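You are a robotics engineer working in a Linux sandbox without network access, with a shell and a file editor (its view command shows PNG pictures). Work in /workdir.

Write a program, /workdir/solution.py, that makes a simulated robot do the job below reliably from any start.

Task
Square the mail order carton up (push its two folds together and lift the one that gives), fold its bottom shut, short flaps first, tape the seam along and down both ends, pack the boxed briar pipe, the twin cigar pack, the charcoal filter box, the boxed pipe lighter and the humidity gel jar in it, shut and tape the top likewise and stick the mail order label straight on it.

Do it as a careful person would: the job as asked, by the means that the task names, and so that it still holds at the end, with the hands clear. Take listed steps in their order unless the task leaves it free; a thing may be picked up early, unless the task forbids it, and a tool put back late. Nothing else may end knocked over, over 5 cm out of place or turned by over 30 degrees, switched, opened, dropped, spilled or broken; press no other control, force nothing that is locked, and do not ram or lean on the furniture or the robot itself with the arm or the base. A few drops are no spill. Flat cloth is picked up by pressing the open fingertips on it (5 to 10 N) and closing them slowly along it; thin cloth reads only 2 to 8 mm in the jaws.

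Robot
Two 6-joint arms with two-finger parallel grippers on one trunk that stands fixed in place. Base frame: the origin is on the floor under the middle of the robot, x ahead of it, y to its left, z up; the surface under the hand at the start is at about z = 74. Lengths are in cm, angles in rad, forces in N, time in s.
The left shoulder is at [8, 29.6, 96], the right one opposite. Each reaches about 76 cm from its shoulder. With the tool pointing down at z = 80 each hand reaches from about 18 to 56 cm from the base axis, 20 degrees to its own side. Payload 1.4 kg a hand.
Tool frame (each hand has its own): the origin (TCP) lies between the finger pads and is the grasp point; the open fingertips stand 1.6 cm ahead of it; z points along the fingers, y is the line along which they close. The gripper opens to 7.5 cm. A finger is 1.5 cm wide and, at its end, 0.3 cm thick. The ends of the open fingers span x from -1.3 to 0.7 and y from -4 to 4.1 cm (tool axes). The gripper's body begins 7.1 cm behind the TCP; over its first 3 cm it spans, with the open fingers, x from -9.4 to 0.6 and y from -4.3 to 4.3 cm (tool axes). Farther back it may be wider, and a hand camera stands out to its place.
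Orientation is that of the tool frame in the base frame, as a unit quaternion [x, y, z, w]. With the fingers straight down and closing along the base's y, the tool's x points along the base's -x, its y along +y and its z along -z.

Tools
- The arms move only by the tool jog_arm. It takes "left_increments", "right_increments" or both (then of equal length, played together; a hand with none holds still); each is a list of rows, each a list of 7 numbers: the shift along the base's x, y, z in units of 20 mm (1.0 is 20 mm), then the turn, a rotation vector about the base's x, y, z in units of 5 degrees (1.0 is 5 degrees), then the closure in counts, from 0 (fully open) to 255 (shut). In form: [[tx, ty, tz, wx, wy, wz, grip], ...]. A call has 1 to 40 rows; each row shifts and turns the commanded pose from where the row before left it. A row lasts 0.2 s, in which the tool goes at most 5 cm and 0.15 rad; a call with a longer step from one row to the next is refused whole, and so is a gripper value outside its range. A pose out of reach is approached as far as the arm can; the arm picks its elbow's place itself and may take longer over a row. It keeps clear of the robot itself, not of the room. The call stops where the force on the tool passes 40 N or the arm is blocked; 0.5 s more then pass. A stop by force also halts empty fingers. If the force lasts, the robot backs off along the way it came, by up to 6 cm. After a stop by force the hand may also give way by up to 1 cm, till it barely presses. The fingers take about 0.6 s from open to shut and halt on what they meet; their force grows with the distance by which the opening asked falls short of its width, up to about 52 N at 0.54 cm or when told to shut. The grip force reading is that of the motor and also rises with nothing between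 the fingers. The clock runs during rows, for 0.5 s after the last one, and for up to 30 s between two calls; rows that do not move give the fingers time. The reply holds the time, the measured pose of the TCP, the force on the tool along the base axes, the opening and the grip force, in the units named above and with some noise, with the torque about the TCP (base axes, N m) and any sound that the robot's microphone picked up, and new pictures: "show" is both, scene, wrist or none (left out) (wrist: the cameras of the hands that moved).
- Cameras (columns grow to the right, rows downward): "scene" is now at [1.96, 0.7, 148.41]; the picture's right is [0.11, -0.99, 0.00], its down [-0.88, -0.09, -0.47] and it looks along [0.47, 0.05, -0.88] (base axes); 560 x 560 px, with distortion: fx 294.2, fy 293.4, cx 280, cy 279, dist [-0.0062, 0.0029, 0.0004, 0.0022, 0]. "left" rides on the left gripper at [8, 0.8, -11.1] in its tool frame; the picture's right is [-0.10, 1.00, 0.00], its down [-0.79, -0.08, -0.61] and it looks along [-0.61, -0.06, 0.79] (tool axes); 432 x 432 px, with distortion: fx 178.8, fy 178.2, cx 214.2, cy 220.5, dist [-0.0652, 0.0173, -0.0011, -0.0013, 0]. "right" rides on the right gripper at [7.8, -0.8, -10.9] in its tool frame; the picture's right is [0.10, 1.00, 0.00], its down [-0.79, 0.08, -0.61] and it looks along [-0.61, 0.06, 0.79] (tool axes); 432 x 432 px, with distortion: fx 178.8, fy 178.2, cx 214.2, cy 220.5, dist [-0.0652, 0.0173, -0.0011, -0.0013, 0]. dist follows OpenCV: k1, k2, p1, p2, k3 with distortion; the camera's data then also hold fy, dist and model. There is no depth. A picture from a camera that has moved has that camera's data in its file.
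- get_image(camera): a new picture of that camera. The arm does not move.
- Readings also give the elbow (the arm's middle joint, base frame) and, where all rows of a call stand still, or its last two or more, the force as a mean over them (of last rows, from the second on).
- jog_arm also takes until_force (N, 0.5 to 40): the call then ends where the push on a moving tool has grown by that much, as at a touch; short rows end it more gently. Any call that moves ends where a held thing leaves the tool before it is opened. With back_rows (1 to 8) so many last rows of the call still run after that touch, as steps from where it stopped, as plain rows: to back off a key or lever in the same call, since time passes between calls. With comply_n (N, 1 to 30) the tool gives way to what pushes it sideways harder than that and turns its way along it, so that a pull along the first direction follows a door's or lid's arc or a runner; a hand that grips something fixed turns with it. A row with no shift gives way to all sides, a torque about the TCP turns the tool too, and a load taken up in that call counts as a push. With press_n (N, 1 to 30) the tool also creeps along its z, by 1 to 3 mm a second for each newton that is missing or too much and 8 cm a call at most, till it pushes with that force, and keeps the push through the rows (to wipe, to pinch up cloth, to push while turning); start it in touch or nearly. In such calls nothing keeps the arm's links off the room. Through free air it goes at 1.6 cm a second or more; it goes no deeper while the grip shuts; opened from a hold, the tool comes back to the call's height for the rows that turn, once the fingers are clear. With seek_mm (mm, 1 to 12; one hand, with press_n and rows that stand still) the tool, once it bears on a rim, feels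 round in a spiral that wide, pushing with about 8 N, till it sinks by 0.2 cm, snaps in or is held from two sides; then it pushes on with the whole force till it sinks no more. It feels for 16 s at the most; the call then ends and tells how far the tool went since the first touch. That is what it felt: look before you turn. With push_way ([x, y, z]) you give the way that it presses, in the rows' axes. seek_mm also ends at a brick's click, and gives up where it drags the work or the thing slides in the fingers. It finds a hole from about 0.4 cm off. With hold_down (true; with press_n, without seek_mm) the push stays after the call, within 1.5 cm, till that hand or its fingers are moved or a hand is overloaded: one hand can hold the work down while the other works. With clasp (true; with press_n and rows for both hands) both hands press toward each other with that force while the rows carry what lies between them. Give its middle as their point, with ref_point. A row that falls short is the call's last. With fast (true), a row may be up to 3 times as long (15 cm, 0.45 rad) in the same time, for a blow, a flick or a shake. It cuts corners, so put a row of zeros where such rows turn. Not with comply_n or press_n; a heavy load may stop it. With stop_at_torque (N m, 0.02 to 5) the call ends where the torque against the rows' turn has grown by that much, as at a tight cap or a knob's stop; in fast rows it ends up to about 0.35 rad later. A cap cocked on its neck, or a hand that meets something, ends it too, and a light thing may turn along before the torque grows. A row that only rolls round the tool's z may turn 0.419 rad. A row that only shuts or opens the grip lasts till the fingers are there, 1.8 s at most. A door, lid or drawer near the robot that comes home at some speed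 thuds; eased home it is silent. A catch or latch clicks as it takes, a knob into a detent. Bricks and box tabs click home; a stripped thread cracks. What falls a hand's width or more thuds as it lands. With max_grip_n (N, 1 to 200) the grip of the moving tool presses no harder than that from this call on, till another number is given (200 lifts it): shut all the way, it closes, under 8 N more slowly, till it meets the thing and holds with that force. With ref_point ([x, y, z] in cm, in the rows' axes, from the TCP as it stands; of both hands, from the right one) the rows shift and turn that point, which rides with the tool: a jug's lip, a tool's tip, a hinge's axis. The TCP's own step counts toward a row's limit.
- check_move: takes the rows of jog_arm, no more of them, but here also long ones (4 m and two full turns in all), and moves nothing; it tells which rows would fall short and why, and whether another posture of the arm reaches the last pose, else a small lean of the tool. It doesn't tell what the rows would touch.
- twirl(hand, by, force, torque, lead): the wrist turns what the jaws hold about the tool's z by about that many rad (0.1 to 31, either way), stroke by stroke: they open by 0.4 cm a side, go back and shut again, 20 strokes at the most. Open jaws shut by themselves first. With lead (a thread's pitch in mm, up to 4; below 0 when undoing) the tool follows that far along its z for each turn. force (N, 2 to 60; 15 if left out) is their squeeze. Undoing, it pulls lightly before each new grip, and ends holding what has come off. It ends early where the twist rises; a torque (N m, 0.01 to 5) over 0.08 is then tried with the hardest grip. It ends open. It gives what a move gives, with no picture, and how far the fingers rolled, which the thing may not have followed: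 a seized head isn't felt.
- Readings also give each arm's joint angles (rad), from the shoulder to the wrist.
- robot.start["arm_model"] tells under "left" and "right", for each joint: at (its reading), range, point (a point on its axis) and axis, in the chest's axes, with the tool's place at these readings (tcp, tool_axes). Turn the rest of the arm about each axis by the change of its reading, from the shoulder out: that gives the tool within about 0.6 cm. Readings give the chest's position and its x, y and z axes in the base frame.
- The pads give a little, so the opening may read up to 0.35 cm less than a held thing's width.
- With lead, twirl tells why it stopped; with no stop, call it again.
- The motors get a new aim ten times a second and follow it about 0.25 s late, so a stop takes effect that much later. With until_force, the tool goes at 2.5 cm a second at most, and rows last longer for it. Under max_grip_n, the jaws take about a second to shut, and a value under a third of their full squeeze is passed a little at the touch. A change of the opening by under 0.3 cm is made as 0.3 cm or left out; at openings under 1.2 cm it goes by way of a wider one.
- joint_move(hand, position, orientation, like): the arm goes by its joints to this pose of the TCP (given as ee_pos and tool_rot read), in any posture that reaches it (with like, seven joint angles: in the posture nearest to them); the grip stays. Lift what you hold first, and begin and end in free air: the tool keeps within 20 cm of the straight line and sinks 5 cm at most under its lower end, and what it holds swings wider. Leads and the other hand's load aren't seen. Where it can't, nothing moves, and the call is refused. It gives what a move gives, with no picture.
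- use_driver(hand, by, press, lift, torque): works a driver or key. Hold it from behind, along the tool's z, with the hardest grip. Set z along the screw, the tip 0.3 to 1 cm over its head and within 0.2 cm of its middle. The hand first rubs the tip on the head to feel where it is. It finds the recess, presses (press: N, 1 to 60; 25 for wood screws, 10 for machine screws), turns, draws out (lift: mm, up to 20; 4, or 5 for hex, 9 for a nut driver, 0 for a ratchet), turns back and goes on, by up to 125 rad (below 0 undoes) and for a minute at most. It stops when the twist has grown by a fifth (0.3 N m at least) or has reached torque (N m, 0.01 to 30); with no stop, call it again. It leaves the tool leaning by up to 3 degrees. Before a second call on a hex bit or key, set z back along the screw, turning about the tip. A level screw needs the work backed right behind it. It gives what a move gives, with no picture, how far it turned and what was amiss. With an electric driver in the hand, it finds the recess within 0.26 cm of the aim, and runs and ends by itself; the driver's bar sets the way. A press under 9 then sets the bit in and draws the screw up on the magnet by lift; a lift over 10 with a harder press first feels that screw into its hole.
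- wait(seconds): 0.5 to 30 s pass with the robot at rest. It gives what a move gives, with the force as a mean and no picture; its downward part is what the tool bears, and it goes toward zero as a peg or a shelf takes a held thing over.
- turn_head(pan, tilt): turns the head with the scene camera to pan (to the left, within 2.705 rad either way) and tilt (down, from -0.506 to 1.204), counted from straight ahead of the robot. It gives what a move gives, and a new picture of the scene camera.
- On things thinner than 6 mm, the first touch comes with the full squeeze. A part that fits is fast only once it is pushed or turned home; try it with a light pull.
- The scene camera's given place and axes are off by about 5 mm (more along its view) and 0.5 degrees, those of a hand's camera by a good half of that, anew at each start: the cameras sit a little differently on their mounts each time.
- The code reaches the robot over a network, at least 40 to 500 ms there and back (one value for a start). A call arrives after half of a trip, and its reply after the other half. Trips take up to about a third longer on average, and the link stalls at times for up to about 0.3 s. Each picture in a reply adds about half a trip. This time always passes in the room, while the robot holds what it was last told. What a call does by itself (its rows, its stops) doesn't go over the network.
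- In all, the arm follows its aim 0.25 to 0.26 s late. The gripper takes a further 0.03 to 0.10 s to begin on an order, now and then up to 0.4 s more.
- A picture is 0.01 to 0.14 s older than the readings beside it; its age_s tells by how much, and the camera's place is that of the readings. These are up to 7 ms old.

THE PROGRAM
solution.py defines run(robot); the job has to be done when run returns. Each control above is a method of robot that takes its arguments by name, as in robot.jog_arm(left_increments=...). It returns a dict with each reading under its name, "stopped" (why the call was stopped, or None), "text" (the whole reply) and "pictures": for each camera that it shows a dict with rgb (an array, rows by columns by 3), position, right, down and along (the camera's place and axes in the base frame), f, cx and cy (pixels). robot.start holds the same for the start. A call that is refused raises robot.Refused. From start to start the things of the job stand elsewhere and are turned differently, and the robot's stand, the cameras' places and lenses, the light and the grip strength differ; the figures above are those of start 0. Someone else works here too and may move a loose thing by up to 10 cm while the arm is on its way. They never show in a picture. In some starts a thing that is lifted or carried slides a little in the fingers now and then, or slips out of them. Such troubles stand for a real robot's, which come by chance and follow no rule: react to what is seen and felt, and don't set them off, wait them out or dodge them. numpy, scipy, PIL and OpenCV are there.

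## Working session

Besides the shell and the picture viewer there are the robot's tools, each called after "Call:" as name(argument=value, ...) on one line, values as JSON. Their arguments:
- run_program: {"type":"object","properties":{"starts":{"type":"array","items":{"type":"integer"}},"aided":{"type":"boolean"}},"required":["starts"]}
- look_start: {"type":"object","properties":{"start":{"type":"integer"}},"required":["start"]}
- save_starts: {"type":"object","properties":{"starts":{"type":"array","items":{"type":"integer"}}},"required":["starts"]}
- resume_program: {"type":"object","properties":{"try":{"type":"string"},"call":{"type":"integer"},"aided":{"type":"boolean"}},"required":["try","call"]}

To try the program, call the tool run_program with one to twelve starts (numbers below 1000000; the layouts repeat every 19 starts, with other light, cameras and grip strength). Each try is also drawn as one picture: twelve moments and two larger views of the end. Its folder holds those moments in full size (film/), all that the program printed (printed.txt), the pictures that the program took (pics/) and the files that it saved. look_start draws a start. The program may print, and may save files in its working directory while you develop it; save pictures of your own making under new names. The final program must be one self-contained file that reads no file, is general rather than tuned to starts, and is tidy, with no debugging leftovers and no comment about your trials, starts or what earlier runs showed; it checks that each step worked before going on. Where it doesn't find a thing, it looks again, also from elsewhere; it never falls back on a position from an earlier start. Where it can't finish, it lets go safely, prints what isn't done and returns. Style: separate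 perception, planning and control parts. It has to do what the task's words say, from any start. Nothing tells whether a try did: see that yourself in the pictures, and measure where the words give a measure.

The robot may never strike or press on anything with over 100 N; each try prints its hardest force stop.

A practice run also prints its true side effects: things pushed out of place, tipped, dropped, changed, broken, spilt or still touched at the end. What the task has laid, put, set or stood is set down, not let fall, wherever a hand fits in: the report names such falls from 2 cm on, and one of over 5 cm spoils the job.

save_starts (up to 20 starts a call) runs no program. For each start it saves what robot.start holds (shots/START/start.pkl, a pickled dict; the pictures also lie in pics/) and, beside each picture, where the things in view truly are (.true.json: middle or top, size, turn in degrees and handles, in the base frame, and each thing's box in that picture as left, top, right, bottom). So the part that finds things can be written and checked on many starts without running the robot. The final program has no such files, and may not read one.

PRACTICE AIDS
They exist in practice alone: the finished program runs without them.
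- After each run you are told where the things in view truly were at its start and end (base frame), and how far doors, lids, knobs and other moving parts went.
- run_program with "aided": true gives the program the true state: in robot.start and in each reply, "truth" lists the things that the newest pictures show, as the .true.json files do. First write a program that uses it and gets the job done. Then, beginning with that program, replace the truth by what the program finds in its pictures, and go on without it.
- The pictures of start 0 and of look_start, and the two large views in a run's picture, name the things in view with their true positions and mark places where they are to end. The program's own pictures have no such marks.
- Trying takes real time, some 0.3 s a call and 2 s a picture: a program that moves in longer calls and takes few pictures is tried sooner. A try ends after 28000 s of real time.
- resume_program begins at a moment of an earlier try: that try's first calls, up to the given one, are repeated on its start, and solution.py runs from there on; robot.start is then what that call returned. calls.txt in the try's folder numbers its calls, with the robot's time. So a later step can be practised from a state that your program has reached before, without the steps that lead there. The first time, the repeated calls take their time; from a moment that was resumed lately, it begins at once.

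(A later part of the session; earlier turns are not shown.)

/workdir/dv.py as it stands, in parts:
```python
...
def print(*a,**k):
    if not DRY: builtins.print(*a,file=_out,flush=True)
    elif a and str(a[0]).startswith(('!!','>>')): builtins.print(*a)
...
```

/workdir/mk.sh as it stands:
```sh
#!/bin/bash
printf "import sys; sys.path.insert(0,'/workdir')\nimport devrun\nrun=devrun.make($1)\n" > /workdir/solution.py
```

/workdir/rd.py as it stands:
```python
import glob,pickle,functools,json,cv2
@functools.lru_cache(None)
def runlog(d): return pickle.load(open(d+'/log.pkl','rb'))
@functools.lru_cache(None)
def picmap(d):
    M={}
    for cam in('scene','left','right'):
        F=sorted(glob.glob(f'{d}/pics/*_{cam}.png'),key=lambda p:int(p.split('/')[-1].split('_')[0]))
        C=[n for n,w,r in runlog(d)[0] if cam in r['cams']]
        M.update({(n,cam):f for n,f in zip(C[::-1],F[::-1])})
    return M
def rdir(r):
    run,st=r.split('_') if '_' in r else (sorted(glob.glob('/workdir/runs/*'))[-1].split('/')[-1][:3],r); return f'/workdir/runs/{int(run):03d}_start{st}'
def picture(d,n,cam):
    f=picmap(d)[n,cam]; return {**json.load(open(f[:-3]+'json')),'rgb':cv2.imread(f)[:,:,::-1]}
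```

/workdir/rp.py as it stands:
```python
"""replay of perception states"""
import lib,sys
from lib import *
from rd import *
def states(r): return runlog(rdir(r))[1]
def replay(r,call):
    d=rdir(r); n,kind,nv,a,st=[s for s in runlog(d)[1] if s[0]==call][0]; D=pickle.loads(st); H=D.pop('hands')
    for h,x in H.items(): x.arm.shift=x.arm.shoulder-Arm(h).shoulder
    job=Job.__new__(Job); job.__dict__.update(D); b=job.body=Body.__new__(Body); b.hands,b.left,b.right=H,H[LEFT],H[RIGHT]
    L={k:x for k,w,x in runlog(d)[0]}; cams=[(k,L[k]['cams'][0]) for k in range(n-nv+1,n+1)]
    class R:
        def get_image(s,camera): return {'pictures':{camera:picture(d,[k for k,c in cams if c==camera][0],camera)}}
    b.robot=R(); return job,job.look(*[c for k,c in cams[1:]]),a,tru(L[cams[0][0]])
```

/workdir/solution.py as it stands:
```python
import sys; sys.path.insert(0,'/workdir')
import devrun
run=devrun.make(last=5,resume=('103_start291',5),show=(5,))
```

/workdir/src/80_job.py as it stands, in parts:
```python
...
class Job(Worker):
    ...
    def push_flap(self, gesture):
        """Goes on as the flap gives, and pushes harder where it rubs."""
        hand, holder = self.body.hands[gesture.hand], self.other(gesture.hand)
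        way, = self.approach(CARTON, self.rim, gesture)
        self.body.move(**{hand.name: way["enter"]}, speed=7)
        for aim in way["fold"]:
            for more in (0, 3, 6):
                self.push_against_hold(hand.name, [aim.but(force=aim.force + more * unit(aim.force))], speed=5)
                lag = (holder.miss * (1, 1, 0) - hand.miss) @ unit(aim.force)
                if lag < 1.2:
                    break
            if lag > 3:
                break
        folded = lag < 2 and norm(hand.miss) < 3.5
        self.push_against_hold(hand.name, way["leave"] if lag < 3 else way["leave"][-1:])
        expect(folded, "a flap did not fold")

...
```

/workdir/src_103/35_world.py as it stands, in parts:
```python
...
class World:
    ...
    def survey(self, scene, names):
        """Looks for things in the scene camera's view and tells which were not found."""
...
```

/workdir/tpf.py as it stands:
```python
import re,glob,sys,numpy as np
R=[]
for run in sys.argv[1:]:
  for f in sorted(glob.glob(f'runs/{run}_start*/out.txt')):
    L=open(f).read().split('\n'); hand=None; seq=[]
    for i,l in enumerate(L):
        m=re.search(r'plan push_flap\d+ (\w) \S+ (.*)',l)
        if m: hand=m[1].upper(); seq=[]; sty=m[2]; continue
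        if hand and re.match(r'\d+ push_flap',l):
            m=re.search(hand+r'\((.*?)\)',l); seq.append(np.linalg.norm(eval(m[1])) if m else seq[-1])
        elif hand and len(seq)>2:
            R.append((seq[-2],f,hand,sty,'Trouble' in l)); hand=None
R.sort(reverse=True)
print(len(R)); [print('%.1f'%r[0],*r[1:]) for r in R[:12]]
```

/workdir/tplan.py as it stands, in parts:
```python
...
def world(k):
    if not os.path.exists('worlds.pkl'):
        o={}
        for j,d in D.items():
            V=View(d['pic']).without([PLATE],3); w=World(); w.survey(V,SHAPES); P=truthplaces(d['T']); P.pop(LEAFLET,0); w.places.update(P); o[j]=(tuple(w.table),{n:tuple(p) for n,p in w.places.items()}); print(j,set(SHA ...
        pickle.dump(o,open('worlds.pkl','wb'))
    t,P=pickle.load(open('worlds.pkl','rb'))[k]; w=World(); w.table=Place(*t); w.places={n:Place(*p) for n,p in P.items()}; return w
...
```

```bash
cd /workdir && cat runs/105_start291/out.txt; sed -i 's/R\[:12\]/R[12:24]/' tpf.py; python3 tpf.py 095 096 097 098 099 100 101 102 103;  ./mk.sh "last=3,resume=('103_start293',3),show=()"
```

```text
291 ===== 5 turn the carton over
291   plan lay_down385 l 0.1 0 0 18 27
292 lay_down385/go107 L(0.0,0.1,0.0) W89 lb90 nb90 fb89  
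292   plan lay_down385 r 0.3 60 0 0 20
294   SEE 1 (44.0,-11.6,64.9) s89 [89 90 89 90] err (0.1,0.1,0.1)0.2 > (-0.1,0.1,0.1)0.2
295 lay_down387 L(0.3,-0.0,-0.3) R(-0.4,0.1,-0.1)  
296 lay_down391 L(0.6,0.2,0.0) R(-0.5,0.7,1.1)  
297 lay_down392 L(-0.0,0.1,-0.2) R(-0.2,0.0,-0.4)  
300   SEE 1 (50.7,-1.5,28.1) s91L [0 1 0 0] err (-0.6,-0.7,0.0)1.1 > (0.2,0.1,0.0)0.2
300   plan stand_up150 r 0.1 35 -35 92
302   SEE 1 (50.7,-1.5,28.2) s91L [ 0  1  0 -1] err (0.2,0.1,0.0)0.2 > (0.2,0.1,0.0)0.2
303 stand_up151 R(-0.3,-0.0,-0.0)  
304 stand_up152 R(0.1,0.2,0.9)w1.78 ft-3  
305 stand_up153 R(-0.3,-0.0,0.1)w0.26 rb90 ft6  
306 stand_up160 R(-0.2,-0.0,0.3) ft-2  
307 stand_up162 R(-0.2,-0.0,0.3)  
308 stand_up170/release227 R(-0.1,0.0,0.2)w3.97  
309 stand_up170/release228 R(-0.2,0.1,-0.2)  
311   SEE 1 (39.5,-0.4,0.2) s91 [-2  1 -1 -1] err (0.8,0.3,-0.1)0.9 > (0.2,0.0,-0.1)0.3
311 END ok
217
4.3 runs/102_start276/out.txt L 8 0 True
4.3 runs/102_start264/out.txt L 8 0 True
4.1 runs/102_start276/out.txt L 8 0 True
2.9 runs/101_start263/out.txt L 8 0 False
1.8 runs/103_start280/out.txt R 0 -2.5 False
1.7 runs/102_start266/out.txt R 0 -2.5 False
1.7 runs/101_start262/out.txt L 8 0 False
1.6 runs/101_start261/out.txt R 0 -2.5 False
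1.5 runs/102_start275/out.txt R 0 -2.5 False
1.5 runs/103_start285/out.txt R 0 -2.5 False
1.5 runs/103_start284/out.txt R 0 -2.5 False
1.5 runs/101_start258/out.txt R 0 -2.5 False
```

Call:
resume_program(try="103_start293", call=131, aided=true)

```text
start 293: the program ran to its end; ended at 463 s after 73 calls; force stops 0; side effects: none; picture: runs/106_start293/film.png
truly, at the start (base frame, cm): mail order carton middle [42.3, -0.2, 74.2], turned -102.0 degrees; boxed briar pipe middle [67.5, 20.6, 75.9], turned 70.0 degrees; mail order carton inside top [37.9, 0.8, 82.8], turned -102.0 degrees; twin cigar pack middle [57.3, 33.3, 75.3], turned -64.0 degrees; charcoal filter box middle [67.0, -2.5, 75.7], turned -136.0 degrees; boxed pipe lighter middle [43.1, 29.0, 75.4], turned -3.0 degrees; humidity gel jar middle [42.1, 19.1, 75.9], turned 162.0 degrees; mail order label middle [60.5, -36.8, 81.5], turned -101.0 degrees; mail order carton back bottom flap middle [29.5, -14.8, 75.2], turned to 0.0 degrees (shut 90.0, open 0.0); mail order carton front bottom flap middle [33.1, 1.8, 74.2], turned to 0.0 degrees (shut 90.0, open 0.0); mail order carton left bottom flap middle [34.3, 5.6, 74.9], turned to 0.0 degrees (shut 90.0, open 0.0); mail order carton back wall middle [38.7, -16.8, 75.2], turned to 178.0 degrees (shut 90.0, open 0.0); mail order carton left wall middle [43.1, 3.8, 74.9], turned to 2.0 degrees (shut 90.0, open 0.0); mail order carton back top flap middle [47.9, -18.7, 75.2], turned to 0.0 degrees (shut 90.0, open 0.0); mail order carton front top flap middle [51.5, -2.1, 74.2], turned to 0.0 degrees (shut 90.0, open 0.0); mail order carton left top flap middle [51.9, 1.9, 74.9], turned to 0.0 degrees (shut 90.0,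 open 0.0)
truly, at the end (base frame, cm): mail order carton middle [42.7, -19.0, 87.6], turned -28.0 degrees; boxed briar pipe middle [57.5, 38.6, 75.9], turned 1.0 degrees; mail order carton inside top [46.8, -11.3, 92.1], turned -28.0 degrees; twin cigar pack middle [44.9, 41.4, 75.3], turned -90.0 degrees; charcoal filter box middle [64.3, 23.8, 75.7], turned -178.0 degrees; boxed pipe lighter middle [43.1, 29.0, 75.4], turned -3.0 degrees; humidity gel jar middle [35.2, 36.5, 75.9], turned 163.0 degrees; mail order label middle [60.5, -36.8, 81.5], turned -101.0 degrees; mail order carton front bottom flap middle [43.8, -16.9, 96.4], turned to 32.0 degrees (shut 90.0, open 0.0)
truly, parts that move: mail order carton back bottom flap turns from 90 (shut) to 0 (open) degrees: 0 at the start, -7 to 79.4 on the way, 43.4 at the end; mail order carton front bottom flap turns from 90 (shut) to 0 (open) degrees: 0 at the start, -4.1 to 59.3 on the way, 32 at the end; mail order carton left bottom flap turns from 90 (shut) to 0 (open) degrees: 0 at the start, 0 to 131.2 on the way, 87.3 at the end; mail order carton back wall turns from 90 (shut) to 0 (open) degrees: 178 at the start, 69 to 178 on the way, 91.3 at the end; mail order carton left wall turns from 90 (shut) to 0 (open) degrees: 2 at the start, 2 to 111 on the way, 88.7 at the end; mail order carton back top flap turns from 90 (shut) to 0 (open) degrees: 0 at the start, -1.3 to 1.1 on the way, 1.1 at the end; mail order carton front top flap turns from 90 (shut) to 0 (open) degrees: 0 at the start, 0 to 2.9 on the way, 1.1 at the end; mail order carton left top flap turns from 90 (shut) to 0 (open) degrees: 0 at the start, -1.3 to 2.6 on the way, -1.3 at the end
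```

```bash
cd /workdir && sed -n '/hold_near/,$p' runs/106_start293/out.txt | cut -c1-120 | head -48; grep -n "push_flap" runs/101_start263/out.txt | head -16 | cut -c1-120; ./mk.sh "last=7,resume=('103_start284',7),show=()"
```

```text
159   plan hold_near_232 l 0.0 -82
161   SEE 1 (39.3,-14.4,4.2) s87 [ 1 -4  2 74] err (-0.4,0.6,-0.4)1.0 > (-0.3,0.2,-0.4)0.8
162 hold_near_232/pinch219 L(0.0,0.1,-0.1)  
163 hold_near_232/pinch220 L(0.2,0.0,-0.1)w0.25 lb68 nb-3  
164 fold_right236/release227 R(-0.3,0.3,0.3)w3.96 fb0  
165 fold_right236/release228 R(-0.0,0.2,-0.4)  
165   plan push_flap190 r 0.1 8 -30
166 push_flap190/go107 R(0.0,0.1,-0.0)w0.00 ft0  
167   SEE 1 (39.4,-14.7,4.5) s87 [-5 -2 -1 74] err (-0.1,0.3,-0.3)0.7 > (-0.1,0.0,-0.3)0.7
168 push_flap191 R(0.2,0.1,0.1)  
169 push_flap194 R(-0.3,0.9,0.3) rb4  
170 push_flap194 R(-0.2,0.4,0.1) W92 rb12  
171 push_flap194 R(0.2,-0.3,-0.0) rb23  
172 push_flap194 R(0.1,0.1,0.2) rb47  
173 push_flap194 R(-0.0,0.2,0.2) rb77  
174 push_flap194 R(0.3,0.4,0.4) W88 rb111  
175 push_flap194 R(1.8,1.5,1.6) rb127  
176 push_flap194 R(1.5,0.8,1.1) rb133  
177 push_flap194 R(1.3,0.3,0.8) rb135  
178 push_flap201 R(0.0,0.2,-0.2) rb90  
178   plan fold_near_243 r 0.0 -10
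180   SEE 1 (38.8,-14.8,3.1) s87 [-1 74 -2 74] err (0.2,0.3,-0.2)0.6 > (-0.3,0.2,-0.2)0.6
181 fold_near_244 R(-1.1,-0.2,-1.2) lb104 rb100  
182 fold_near_245 L(-0.3,0.1,-0.3) R(-0.9,-0.3,-1.4) rb105 nb52  
183 fold_near_247 L(-0.2,0.1,-0.4) R(-0.1,0.0,0.0) lb88 rb87  
184 fold_near_249 L(-0.1,0.0,-0.4) nb55  
185 fold_far_f253  
185   plan push_flap190 r 0.0 0 -2.5
187   SEE 1 (39.0,-14.6,3.5) s87 [49 86 -3 86] err (-0.7,0.0,0.1)0.8 > (-0.5,0.2,0.1)0.6
188 push_flap191 R(0.0,0.2,-0.1)  
189 push_flap194 R(-0.6,-0.0,-0.6) fb17  
190 push_flap194 R(-1.3,-0.0,-1.9) fb42  
191 push_flap194 L(-0.3,0.2,-0.5) R(-1.4,-0.2,-1.3) fb58  
192 push_flap194 R(-1.8,-0.4,-1.5) fb77  
193 push_flap194 R(-0.8,-0.3,0.2)  
194 push_flap194 L(-0.4,0.1,-0.7) R(0.4,-0.0,1.5) nb58  
195 push_flap194  
196 push_flap194 fb79  
197 push_flap201 L(-0.5,0.0,-0.4) R(-0.1,0.2,-0.0) fb44  
199 bring_to_t264 L(0.1,-0.1,-0.0) nb40  
200 glide178 L(0.1,-0.3,0.7)  
201 bring_to_t266/release227 L(0.0,-0.3,0.5)w3.06 nb32  
202 bring_to_t266/release228 L(0.1,-0.0,0.2)  
204   SEE 1 (46.7,-11.3,62.6) s88 [31 86 42 85] err (-0.3,0.4,0.1)0.5 > (-0.3,0.2,0.1)0.3
204 END ok
110:155   plan push_flap191 l 0.0 8 0
112:158 push_flap192 L(0.2,-0.1,-0.2)  
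113:159 push_flap195 L(0.1,-0.5,0.4) W83 lb7  
114:160 push_flap195 L(0.2,0.1,0.0) W87 lb16  
115:161 push_flap195 L(0.2,0.9,0.1) lb25  
116:162 push_flap195 L(0.8,0.3,-0.1)w0.00 lb50  
117:163 push_flap195 L(2.0,0.3,0.3) R(-0.3,-0.0,-0.1) lb78  
118:164 push_flap195 L(2.8,0.0,1.8) lb99  
119:165 push_flap195 L(2.5,0.3,1.0) lb105 fb-5  
120:166 push_flap195 L(0.2,-0.9,0.8) R(-0.3,-0.1,-0.1) lb131  
121:167 push_flap201 L(-0.1,-0.0,0.1) lb87  
130:175   plan push_flap191 r 0.1 8 -30
131:176 push_flap191/go100 R(0.0,-0.0,0.0)w0.00 lb84  
133:178 push_flap192 R(0.1,-0.1,-0.0)  
134:179 push_flap195 R(-0.2,0.9,0.2) lb71 rb4  
135:180 push_flap195 R(-0.1,0.3,0.1) W92 rb14  
```

Call:
resume_program(try="103_start284", call=256, aided=true)

```text
start 284: the program ran to its end; ended at 675 s after 36 calls; force stops 0; side effects: none; picture: runs/107_start284/film.png
truly, at the start (base frame, cm): mail order carton middle [38.4, -10.3, 74.2], turned -80.0 degrees; boxed briar pipe middle [45.8, 10.4, 75.9], turned -172.0 degrees; mail order carton inside top [34.0, -11.1, 82.8], turned -80.0 degrees; twin cigar pack middle [52.7, 26.2, 75.3], turned -56.0 degrees; charcoal filter box middle [63.5, 8.4, 75.7], turned -64.0 degrees; boxed pipe lighter middle [29.7, 24.9, 75.4], turned -89.0 degrees; humidity gel jar middle [30.0, 9.6, 75.9], turned 98.0 degrees; mail order label middle [62.6, -40.3, 81.5], turned -115.0 degrees; mail order carton front bottom flap middle [29.2, -11.9, 74.2], turned to 0.0 degrees (shut 90.0, open 0.0); mail order carton left bottom flap middle [28.9, -7.9, 74.9], turned to 0.0 degrees (shut 90.0, open 0.0); mail order carton left wall middle [37.7, -6.4, 74.9], turned to 2.0 degrees (shut 90.0, open 0.0); mail order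 carton back bottom flap middle [32.1, -28.7, 75.2], turned to 0.0 degrees (shut 90.0, open 0.0); mail order carton back wall middle [41.4, -27.0, 75.2], turned to 178.0 degrees (shut 90.0, open 0.0); mail order carton left top flap middle [46.6, -4.8, 74.9], turned to 0.0 degrees (shut 90.0, open 0.0); mail order carton front top flap middle [47.7, -8.7, 74.2], turned to 0.0 degrees (shut 90.0, open 0.0); mail order carton back top flap middle [50.6, -25.4, 75.2], turned to 0.0 degrees (shut 90.0, open 0.0)
truly, at the end (base frame, cm): mail order carton middle [44.4, 2.5, 79.5], turned -85.0 degrees; boxed briar pipe middle [32.5, -2.4, 76.7], turned 94.0 degrees; mail order carton inside top [35.9, 1.8, 74.9], turned -85.0 degrees; twin cigar pack middle [38.8, -1.6, 76.2], turned -86.0 degrees; charcoal filter box middle [63.5, 8.4, 75.7], turned -64.0 degrees; boxed pipe lighter middle [29.7, 24.9, 75.4], turned -89.0 degrees; humidity gel jar middle [29.9, 33.6, 75.9], turned 103.0 degrees; mail order label middle [62.6, -40.3, 81.5], turned -115.0 degrees; mail order carton left top flap middle [34.6, 14.3, 88.4], turned to -1.1 degrees (shut 90.0, open 0.0); mail order carton left wall middle [34.7, 14.2, 79.4], turned to 88.7 degrees (shut 90.0, open 0.0); mail order carton back top flap middle [27.1, 0.6, 88.6], turned to 0.3 degrees (shut 90.0, open 0.0); mail order carton front top flap middle [44.4, 2.5, 88.9], turned to -1.3 degrees (shut 90.0, open 0.0)
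truly, parts that move: mail order carton front bottom flap turns from 90 (shut) to 0 (open) degrees: 0 at the start, -0.2 to 90.3 on the way, 90.2 at the end; mail order carton left bottom flap turns from 90 (shut) to 0 (open) degrees: 0 at the start, -0.1 to 140 on the way, 89.9 at the end; mail order carton left wall turns from 90 (shut) to 0 (open) degrees: 2 at the start, 2 to 112.8 on the way, 88.7 at the end; mail order carton back bottom flap turns from 90 (shut) to 0 (open) degrees: 0 at the start, -6 to 89.2 on the way, 89.2 at the end; mail order carton back wall turns from 90 (shut) to 0 (open) degrees: 178 at the start, 67.2 to 178 on the way, 91.3 at the end; mail order carton left top flap turns from 90 (shut) to 0 (open) degrees: 0 at the start, -1.3 to 0 on the way, -1.1 at the end; mail order carton front top flap turns from 90 (shut) to 0 (open) degrees: 0 at the start, -4.3 to 6.7 on the way, -1.3 at the end; mail order carton back top flap turns from 90 (shut) to 0 (open) degrees: 0 at the start, -0.5 to 3.6 on the way, 0.3 at the end
```

```bash
cd /workdir && cut -c1-130 runs/107_start284/out.txt; sed -i 's/norm(hand.miss) < 3.5/norm(hand.miss) < 4/' src/80_job.py; sed -n '/^def find_thing/,/^def fit_thing/p' src/25_things.py; sed -n '/^def fit_thing/,$p' src/25_things.py
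```

```text
256 ===== 7 pack the cigar pack
256   plan pack405 l 0.6 -30 2 0 0
257 pack405/go107 L(0.1,-0.0,0.3)w6.37 W89 lb90 nb90 fb89  
259   CONFIRM cigar pack 1 (52.8,26.1,-56.6) cig(0.1,-0.1,-0.6)
260 pack405/take_hold161 L(-0.0,-0.1,0.2) rb90  
261 pack405/take_hold162  
262 pack405/take_hold164 L(-0.1,-0.0,-0.1)w4.29  
263 pack406/lift174 L(0.1,0.0,-0.2)w2.32  stopped in row 4 (left hand): the held thing left the tool; the commanded pose is now th
263 PRINT Trouble: stopped in row 4 (left hand): the held thing left the tool; the commanded pose is now the measured one.
264 attempt36/let_go243 L(0.1,-0.0,0.1)w0.00  
267 attempt36/park119  
268 attempt36/park119  
269   SEE 1 (35.8,1.6,4.9) s91 [-7  0  0 -1] err (-0.1,0.0,-0.2)0.3 > (-0.1,0.1,-0.2)0.3
270   plan pack405 l 0.6 -30 2 0 0
273   CONFIRM cigar pack 1 (53.1,19.5,-56.7) cig(-0.0,0.0,-0.7)
273   plan pack405 l 0.6 -30 2 0 0
276   CONFIRM cigar pack 1 (53.2,19.4,-56.0) cig(0.1,-0.1,0.0)
277 pack405/take_hold161 L(0.2,-0.1,0.3)  
278 pack405/take_hold162 L(0.1,-0.0,0.1)  
279 pack405/take_hold164 L(-0.0,0.1,-0.2)w4.29  
280 pack406/lift174 L(-0.1,-0.0,-0.5)  
280   plan pack407 l 0.0 -30 0 0 0
282   SEE 1 (35.8,1.6,4.9) s91 [-7  0  0 -1] err (-0.1,0.0,-0.1)0.3 > (-0.1,0.0,-0.1)0.3
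283 pack409/put183 L(-0.1,-0.1,0.2)  
284 pack409/put184 L(-0.3,0.2,-0.3)  
285 pack409/put185 L(-0.3,0.2,0.2)  
286 pack409/put188  
287 pack409/put189 L(-0.4,0.1,0.3)w5.29  
288 pack409/put190 L(-0.1,0.1,-0.6)  
292   SEE 1 (35.7,1.6,4.9) s91 [-7  0  0 -1] err (-0.0,0.0,-0.2)0.3 > (-0.0,0.0,-0.2)0.3
292 END ok
def find_thing(view, name, table, known=(), near=None):
    """The rough place of a thing. Searches the table, or the surroundings of `near`, but not what the known solids cover."""
    shape = SHAPES[name]
    free = 1 - view.without(known).hidden
    evidence = (2 * view.mask(shape.colour) - 1) * free - 0.3 * (1 - free)
    spots, = table.put([corners(*(np.arange(-half, half, shape.step) for half in TABLE_SIZE / 2 - 2), (0,))])
    if near is not None:
        spots = spots[norm(spots - near.at()) < 16] + (near.z - TABLE_Z) * Z

    def seen(points, yaw):
        places = spots[:, None] + points.reshape(-1, 3) @ rot_z(yaw).T
        return view.sample(evidence, view.project(places), -0.3).reshape(len(spots), *points.shape[:-1])

    def score(yaw):
        return (seen(shape.inside, yaw).mean(1) - seen(shape.outside, yaw).min(2).mean(1)) / 2

    spots = spots[seen(shape.inside, table.yaw).max(1) > 0]
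    if not len(spots):
        return None
    yaws = table.yaw + np.arange(-shape.period / 2, shape.period / 2, 7.5)
    spots = spots[np.argsort(-np.max([score(yaw) for yaw in yaws[::3]], 0))[:400]]
    scores = np.array([score(yaw) for yaw in yaws])
    turned, spot = np.unravel_index(scores.argmax(), scores.shape)
    return Place(*spots[spot, :2], yaws[turned], spots[spot, 2]) if scores.max() > 0.35 else None


def fit_thing(views, name, guess, others):
def fit_thing(views, name, guess, others):
    """The place of a thing within about 2 cm of the guess, among other boxes.

    A short box may also lie crosswise, a long one farther along its length.
    """
    def model(values):
        return [term for view in views for term in outline_terms(view, name, Place(*values, guess.z))]

    shape = SHAPES[name]
    views = [view.without_clutter(others, guess.put(shape.bounds), shape.colour) for view in views]
    widest = min(2 * view.focal[0] / norm(view.position - guess.at()) for view in views)
    reaches = [reach for reach in (18, 13, 9) if reach < widest] + [6, 4, 3, 2, 2]
    fit = fit_outlines(model, [*guess], (2, 2, 15), reaches)
    for rival in [guess.sub(yaw=90)] * (name in (FILTERS, LIGHTER)) + [guess.sub(-5), guess.sub(5)] * (name in (PIPE, CIGARS)):
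        other = fit_outlines(model, [*rival], (2, 2, 15), reaches)
        fit = other if other.support > fit.support + 0.05 else fit
    place = Place(*fit.values, guess.z)
    coloured = name in (FLAT, *GOODS) and any(view.share(shape.colour, *place.put([shape.inside])) > 0.85 for view in views)
    return place if fit.support > (0.2 if coloured else 0.45) and fit.spread[:2].max() < 0.6 else None
```

```bash
cd /workdir && export OMP_NUM_THREADS=1 && cat > tfp.py <<'EOF'
from rp import *
import re
n=bad=0
for d in sorted(glob.glob('runs/103_start*')):
    r='103_'+d.split('start')[1]
    for k in (7,8,9,10,11):
        f=glob.glob(f'{d}/ck{k}_*.pkl')
        if not f: continue
        call=int(f[0].split('_')[-1][:-4])
        try: job,views,a,T=replay(r,call)
        except Exception as e: continue
        for name in job.used&set(GOODS):
            n+=1
            if not job.world.survey(views[0],[name]):
                bad+=1; print(r,k,name,np.round([*job.world.places.pop(name)],1))
print(n,bad)
EOF
time python3 tfp.py
```

```text
103_284 9 cigar pack [ 52.1  25.9 -57.4]
103_284 10 cigar pack [ 52.   25.9 -57.1]
103_284 11 cigar pack [ 52.   25.9 -57.3]
148 3
real	0m14.717s
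user	0m14.073s
sys	0m0.344s
```

```bash
cd /workdir && export OMP_NUM_THREADS=1 && (PACK=1 python3 tdry.py 'range(0,10)' 1.0 > dry_a.txt 2>&1 & PACK=1 python3 tdry.py 'range(10,19)' 1.0 > dry_b.txt 2>&1; wait); cut -c1-220 dry_a.txt dry_b.txt
```

```text
1 95s (50,-4,-5) (34,-16,-5) (36,-16,5) (42,-16,55) (40,-4,30) (34,-2,5) (40,-18,5) (44,-16,46) gL fL cL pL
0 109s (42,4,0) (34,-14,0) (34,-14,10) (40,-18,55) (40,-4,30) (36,0,15) (44,-10,15) (44,-16,46) fL lL pL tR
2 111s (46,8,-10) (44,-8,5) (44,-12,5) (50,-10,52) (50,-8,10) (42,10,5) (46,-14,10) (50,-10,61) gL cL fL pL move_open206r=1.9 tR hold_shut298l=1.6 pack405l=1.3
3 104s (46,8,-10) (38,-12,0) (38,-12,10) (42,-10,58) (44,-4,30) (34,-2,10) (44,-16,10) (48,-8,61) fL cL pL tR
5 88s (50,-6,0) (42,-6,5) (42,-14,5) (48,-10,55) (50,-4,20) (40,0,5) (44,-10,15) (48,-8,61) gL fL cL pL tR
4 122s (42,10,0) (34,-14,0) (34,-14,5) (42,-12,58) (40,-4,30) (36,0,5) (42,-14,10) (44,-14,46) gL lL cL pL fL
6 99s (44,4,20) (40,-10,0) (40,-16,5) (44,-12,58) (48,-4,30) (40,0,0) (42,-14,10) (48,-8,61) lL fL rake rake pL draw_near85r=4.4 rake cR stage73r=1.5 cL lL tR pack405l=1.2
7 101s (42,6,20) (38,-12,0) (38,-12,10) (44,-8,58) (46,-4,30) (36,-4,5) (42,-12,15) (48,-8,61) gL fL cL pL tR
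8 88s (46,8,-10) (38,-12,0) (40,-16,5) (44,-12,58) (48,-4,30) (40,0,5) (44,-16,10) (48,-10,61) gL rake pL fR fL tR
9 92s (40,12,5) (34,-10,5) (34,-10,15) (42,-12,58) (40,-4,30) (34,-2,15) (42,-12,15) (46,-12,49) cL fL tR
10 93s (46,-6,0) (44,-10,5) (42,-20,0) (48,-12,55) (50,-12,10) (46,2,0) (44,-20,5) (48,-10,58) cL lR lL stage79l=1.2 pR pL cL move_open206r=4.9 push_flap190l=1.5 tR pack405l=2.5 lL gL
11 125s (46,10,-5) (34,-12,0) (34,-12,10) (42,-12,58) (40,-4,30) (36,2,10) (40,-14,10) (48,-8,61) pL fL tR
12 111s (46,0,-10) (34,-14,0) (36,-16,5) (42,-10,58) (42,-6,30) (34,-2,15) (40,-14,10) (42,-20,40) fL cL pL lL
13 103s (46,8,-5) (34,-14,0) (34,-14,10) (42,-12,58) (40,-4,30) (34,0,5) (40,-18,5) (46,-10,55) lL pL
14 81s (48,4,-5) (40,-10,0) (40,-20,0) (46,-10,58) (50,0,30) (42,2,5) (42,-14,10) (48,-8,61) lL fL tR
15 90s (46,-6,0) (44,-8,5) (42,-20,0) (48,-12,55) (50,-14,10) (44,0,0) (44,-20,5) (50,-8,61) fL cL lL pL move_open206r=1.9 push_flap190l=1.5 tR pack405l=2.0 gL
16 108s (44,-4,10) (36,-14,0) (38,-14,10) (42,-14,52) (44,-8,20) (40,0,10) (44,-16,10) (46,-14,52) gL cL pL stage79l=1.8 fL
17 152s (48,-4,-30) (34,-16,-5) (36,-16,5) (44,-8,58) (38,-6,30) (34,-6,0) (36,-16,5) (48,-4,61) lL gL fL cL pR pL stage79l=1.3 fL gL pL stage79l=1.0 start_tap317:obs0.2 roll_tape312:obs-1.2 roll_tape312:obs-0.6
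18 92s (40,2,20) (36,-14,0) (36,-16,5) (42,-12,58) (44,-8,30) (36,2,10) (44,-16,10) (48,-8,61) lL gL pL tR
```

```bash
cd /workdir && export OMP_NUM_THREADS=1 && cat tdry.py; SRC=src_103 PACK=1 python3 tdry.py '[17]' 1.0; grep -h "layout" runs/10*_start{283,264,245}/out.txt runs/09*_start{245,226}/out.txt 2>/dev/null
```

```text
"""offline dry run: perfect robot, no perception"""
import os,lib,sys,time,traceback
from tplan import *
from multiprocessing import Pool
lib.expect=lambda c,t:None
lib.HOPELESS=1e9; lib.fit_label=lib.shows_tape=lib.shows_label=lib.shows_inside=lambda *a:None
class FB(Body):
    def __init__(s):
        r={}
        for h in SIDE:
            q=HOME[h]; p,R,_,_=Arm(h).chain(q); r.update({h+'_joint angles':np.insert(q,2,0),h+'_grip_width':7.5,h+'_ee_pos':p,h+'_tool_rot':Rotation.from_matrix(R).as_quat()})
        super().__init__(type('R',(),{'start':r})); s.n=0; s.o=[]
    def play(s,steps,**k):
        s.n+=len(steps); miss=0; gap=99; og=99; obs=s.job.world.obstacles(but=(FLAT,GUN,*GOODS))
        for st in steps:
            for h,(q,a) in st.items():
                H=s.hands[h]; H.wanted=H.readings=q; H.aim=a; H.width=a.opening; miss=max(miss,norm(H.miss))
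            a,b=s.left.balls(),s.right.balls(); g=ball_gaps(a[0],b)-a[1]; who=g.argmin() if g.min()<gap else who; gap=min(gap,g.min()); og=min(og,*((gaps(c,obs)-r).min() for c,r in(a,b)))
        w=where()
        if miss>.3: s.o.append(f'{w}:miss{miss:.1f}')
        if gap<.3: s.o.append(f'{w}:arms{gap:.1f}#{who}')
        if og<.3 and 'peel' not in w: s.o.append(f'{w}:obs{og:.1f}')
def where():
    f=[f for f in traceback.extract_stack() if '80_job' in f.filename][-1]; return f'{f.name[:9]}{f.lineno}'
class DJ(Job):
    def __init__(s,k): s.body=FB(); s.body.job=s; s.world=world(k); s.world.confirm=lambda *a:True; s.layout=s.gun_rest=s.label_style=None; s.chosen,s.doubts={},collections.Counter(); s.used=set(); s.carried,s.pinched,s.guesses={},{},[]
    def look(s,*a): return [None]*(1+len(a))
    def slide(s,p): s.body.o.append("slide(%.0f,%.0f,%.0f)"%tuple(p)); Job.slide(s,p)
    def stick_label(s): s.body.o.append(str(list(carry_label().styles[s.label_style].values()))); Job.stick_label(s)
    def fold_left_flap(s,e): e==TOP and s.lies_inside(JAR); Job.fold_left_flap(s,e)
    def find(s,*a): pass
    def sight(s,*a): pass
    def see_roll(s): return 0
    def finger_span(s): return 0
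    def get_ready(s): pass
    def see_carton(s,*a,**k): return True
    def draw_nearer(s,n):
        g,fr=s.layout.plan_rake(n); Job.draw_nearer(s,n); s.world.places[n]=Place(*fr.at(-5)[:2],s.world.places[n].yaw); s.body.o.append('rake')
    def mount_edge(s,w): s.body.move(right=w['first edge']+w['landing'])
    def is_tape_cut(s): return True
    def tape(s,end): s.end=end; Job.tape(s,end)
    def hold_shut(s):
        s.note(place=s.world.carton.place.sub(yaw=-2)); p=Job.hold_shut(s); s.note(place=s.layout.taping[s.end]); return p
    def shift(s,n,g,p): s.body.o.append(n[0]+g.hand[0].upper()); Job.shift(s,n,g,p)
    def choose(s,g,p,t=CARTON):
        c=s.rate(g,p,t)
        if c.min()>LIM: s.body.o.append(f'{where()}{g.hand[0]}={c.min():.1f}')
        return c.argmin()
    def go(s,n,goal,opening=None):
        try: Job.go(s,n,goal,opening)
        except Trouble: s.body.o.append(f'{where()}:NOROUTE{n[0]}'); s.body.swing({n:[goal]},opening)
LIM=float(sys.argv[2]) if len(sys.argv)>2 else 1.2
def one(k):
    j=DJ(k); t=time.time()
    quick=len(sys.argv)>3
    for i,F in enumerate(j.steps().values()):
        if os.environ.get('PACK') and i>10: break
        if quick and i==1: j.lay_out(); [j.world.places.pop(n) for n in GOODS]
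        elif not(quick and 6<=i<=10): [f() for f in F]
    print(k,f'{time.time()-t:.0f}s',*('(%.0f,%.0f,%.0f)'%tuple(p) for L in[j.layout] for p in(L.opening,L.setting[BOTTOM],L.folding[BOTTOM],L.taping[BOTTOM],L.lying,L.setting[TOP],L.folding[TOP],L.taping[TOP])),' '.join(j.body.o),flush=True)
if __name__=='__main__':
    with Pool(2) as P: P.map(one,eval(sys.argv[1]),1)
17 76s (48,-4,-30) (34,-16,-5) (36,-16,5) (44,-8,58) (38,-6,30) (34,-6,0) (36,-16,5) (48,-4,61) lL gL fL cL pR pL stage80l=1.3 fL gL pL stage80l=1.0 start_tap312:obs0.2 roll_tape307:obs-1.2 roll_tape307:obs-0.6
152 layout (48.0,2.0,-20.0) (34.0,-16.0,0.0) (36.0,-16.0,5.0) (42.0,-10.0,58.0) (38.0,-6.0,30.0) (34.0,-6.0,0.0) (34.0,-24.0,0.0) (48.0,-6.0,61.0)
135 layout (48.0,-6.0,-30.0) (34.0,-16.0,0.0) (36.0,-16.0,5.0) (42.0,-10.0,58.0) (38.0,-6.0,30.0) (34.0,-2.0,-15.0) (34.0,-24.0,0.0) (48.0,-6.0,61.0)
149 layout (48.0,2.0,-20.0) (34.0,-16.0,0.0) (36.0,-16.0,5.0) (42.0,-10.0,58.0) (38.0,-6.0,30.0) (34.0,-2.0,-15.0) (34.0,-24.0,0.0) (48.0,-6.0,61.0)
135 layout (48.0,2.0,-20.0) (34.0,-16.0,0.0) (36.0,-16.0,5.0) (42.0,-12.0,58.0) (38.0,-8.0,-10.0) (34.0,-2.0,-15.0) (34.0,-24.0,0.0) (48.0,-6.0,61.0)
```

```bash
cd /workdir && rm -rf src_108 && cp -r src src_108 && cat src/*.py > solution.py && cp solution.py solution_108.py && python3 -c "import solution" && python3 -m pyflakes solution.py 2>&1 | head; awk '{ if (length($0) > 140) print NR": "length($0) }' solution.py; head -40 solution.py
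```

```text
python3.13: No module named pyflakes
1508: 141
1519: 141
1668: 163
1718: 152
"""Erects a mail order carton, tapes it, packs five goods, closes it and labels it.

Parts: geometry and arm model, perception, planning, control, and the job's steps.
Lengths are in cm, forces in N, joint angles in rad and all other angles in degrees.
"""
import collections
import contextlib
import copy
import functools
import itertools
import re
from dataclasses import dataclass, field, replace

import cv2
import numpy as np
from scipy.optimize import lsq_linear
from scipy.sparse.csgraph import dijkstra
from scipy.spatial import cKDTree
from scipy.spatial.distance import cdist
from scipy.spatial.transform import Rotation

# ======================================================================================
# Geometry
# ======================================================================================

X, Y, Z = np.eye(3)
ZERO = np.zeros(3)
DOWN = np.diag([-1.0, 1.0, -1.0])
TABLE_Z = 74.0


def sind(angle):
    return np.sin(np.radians(angle))


def cosd(angle):
    return np.cos(np.radians(angle))


def wrap(angle, period=360.0):
```

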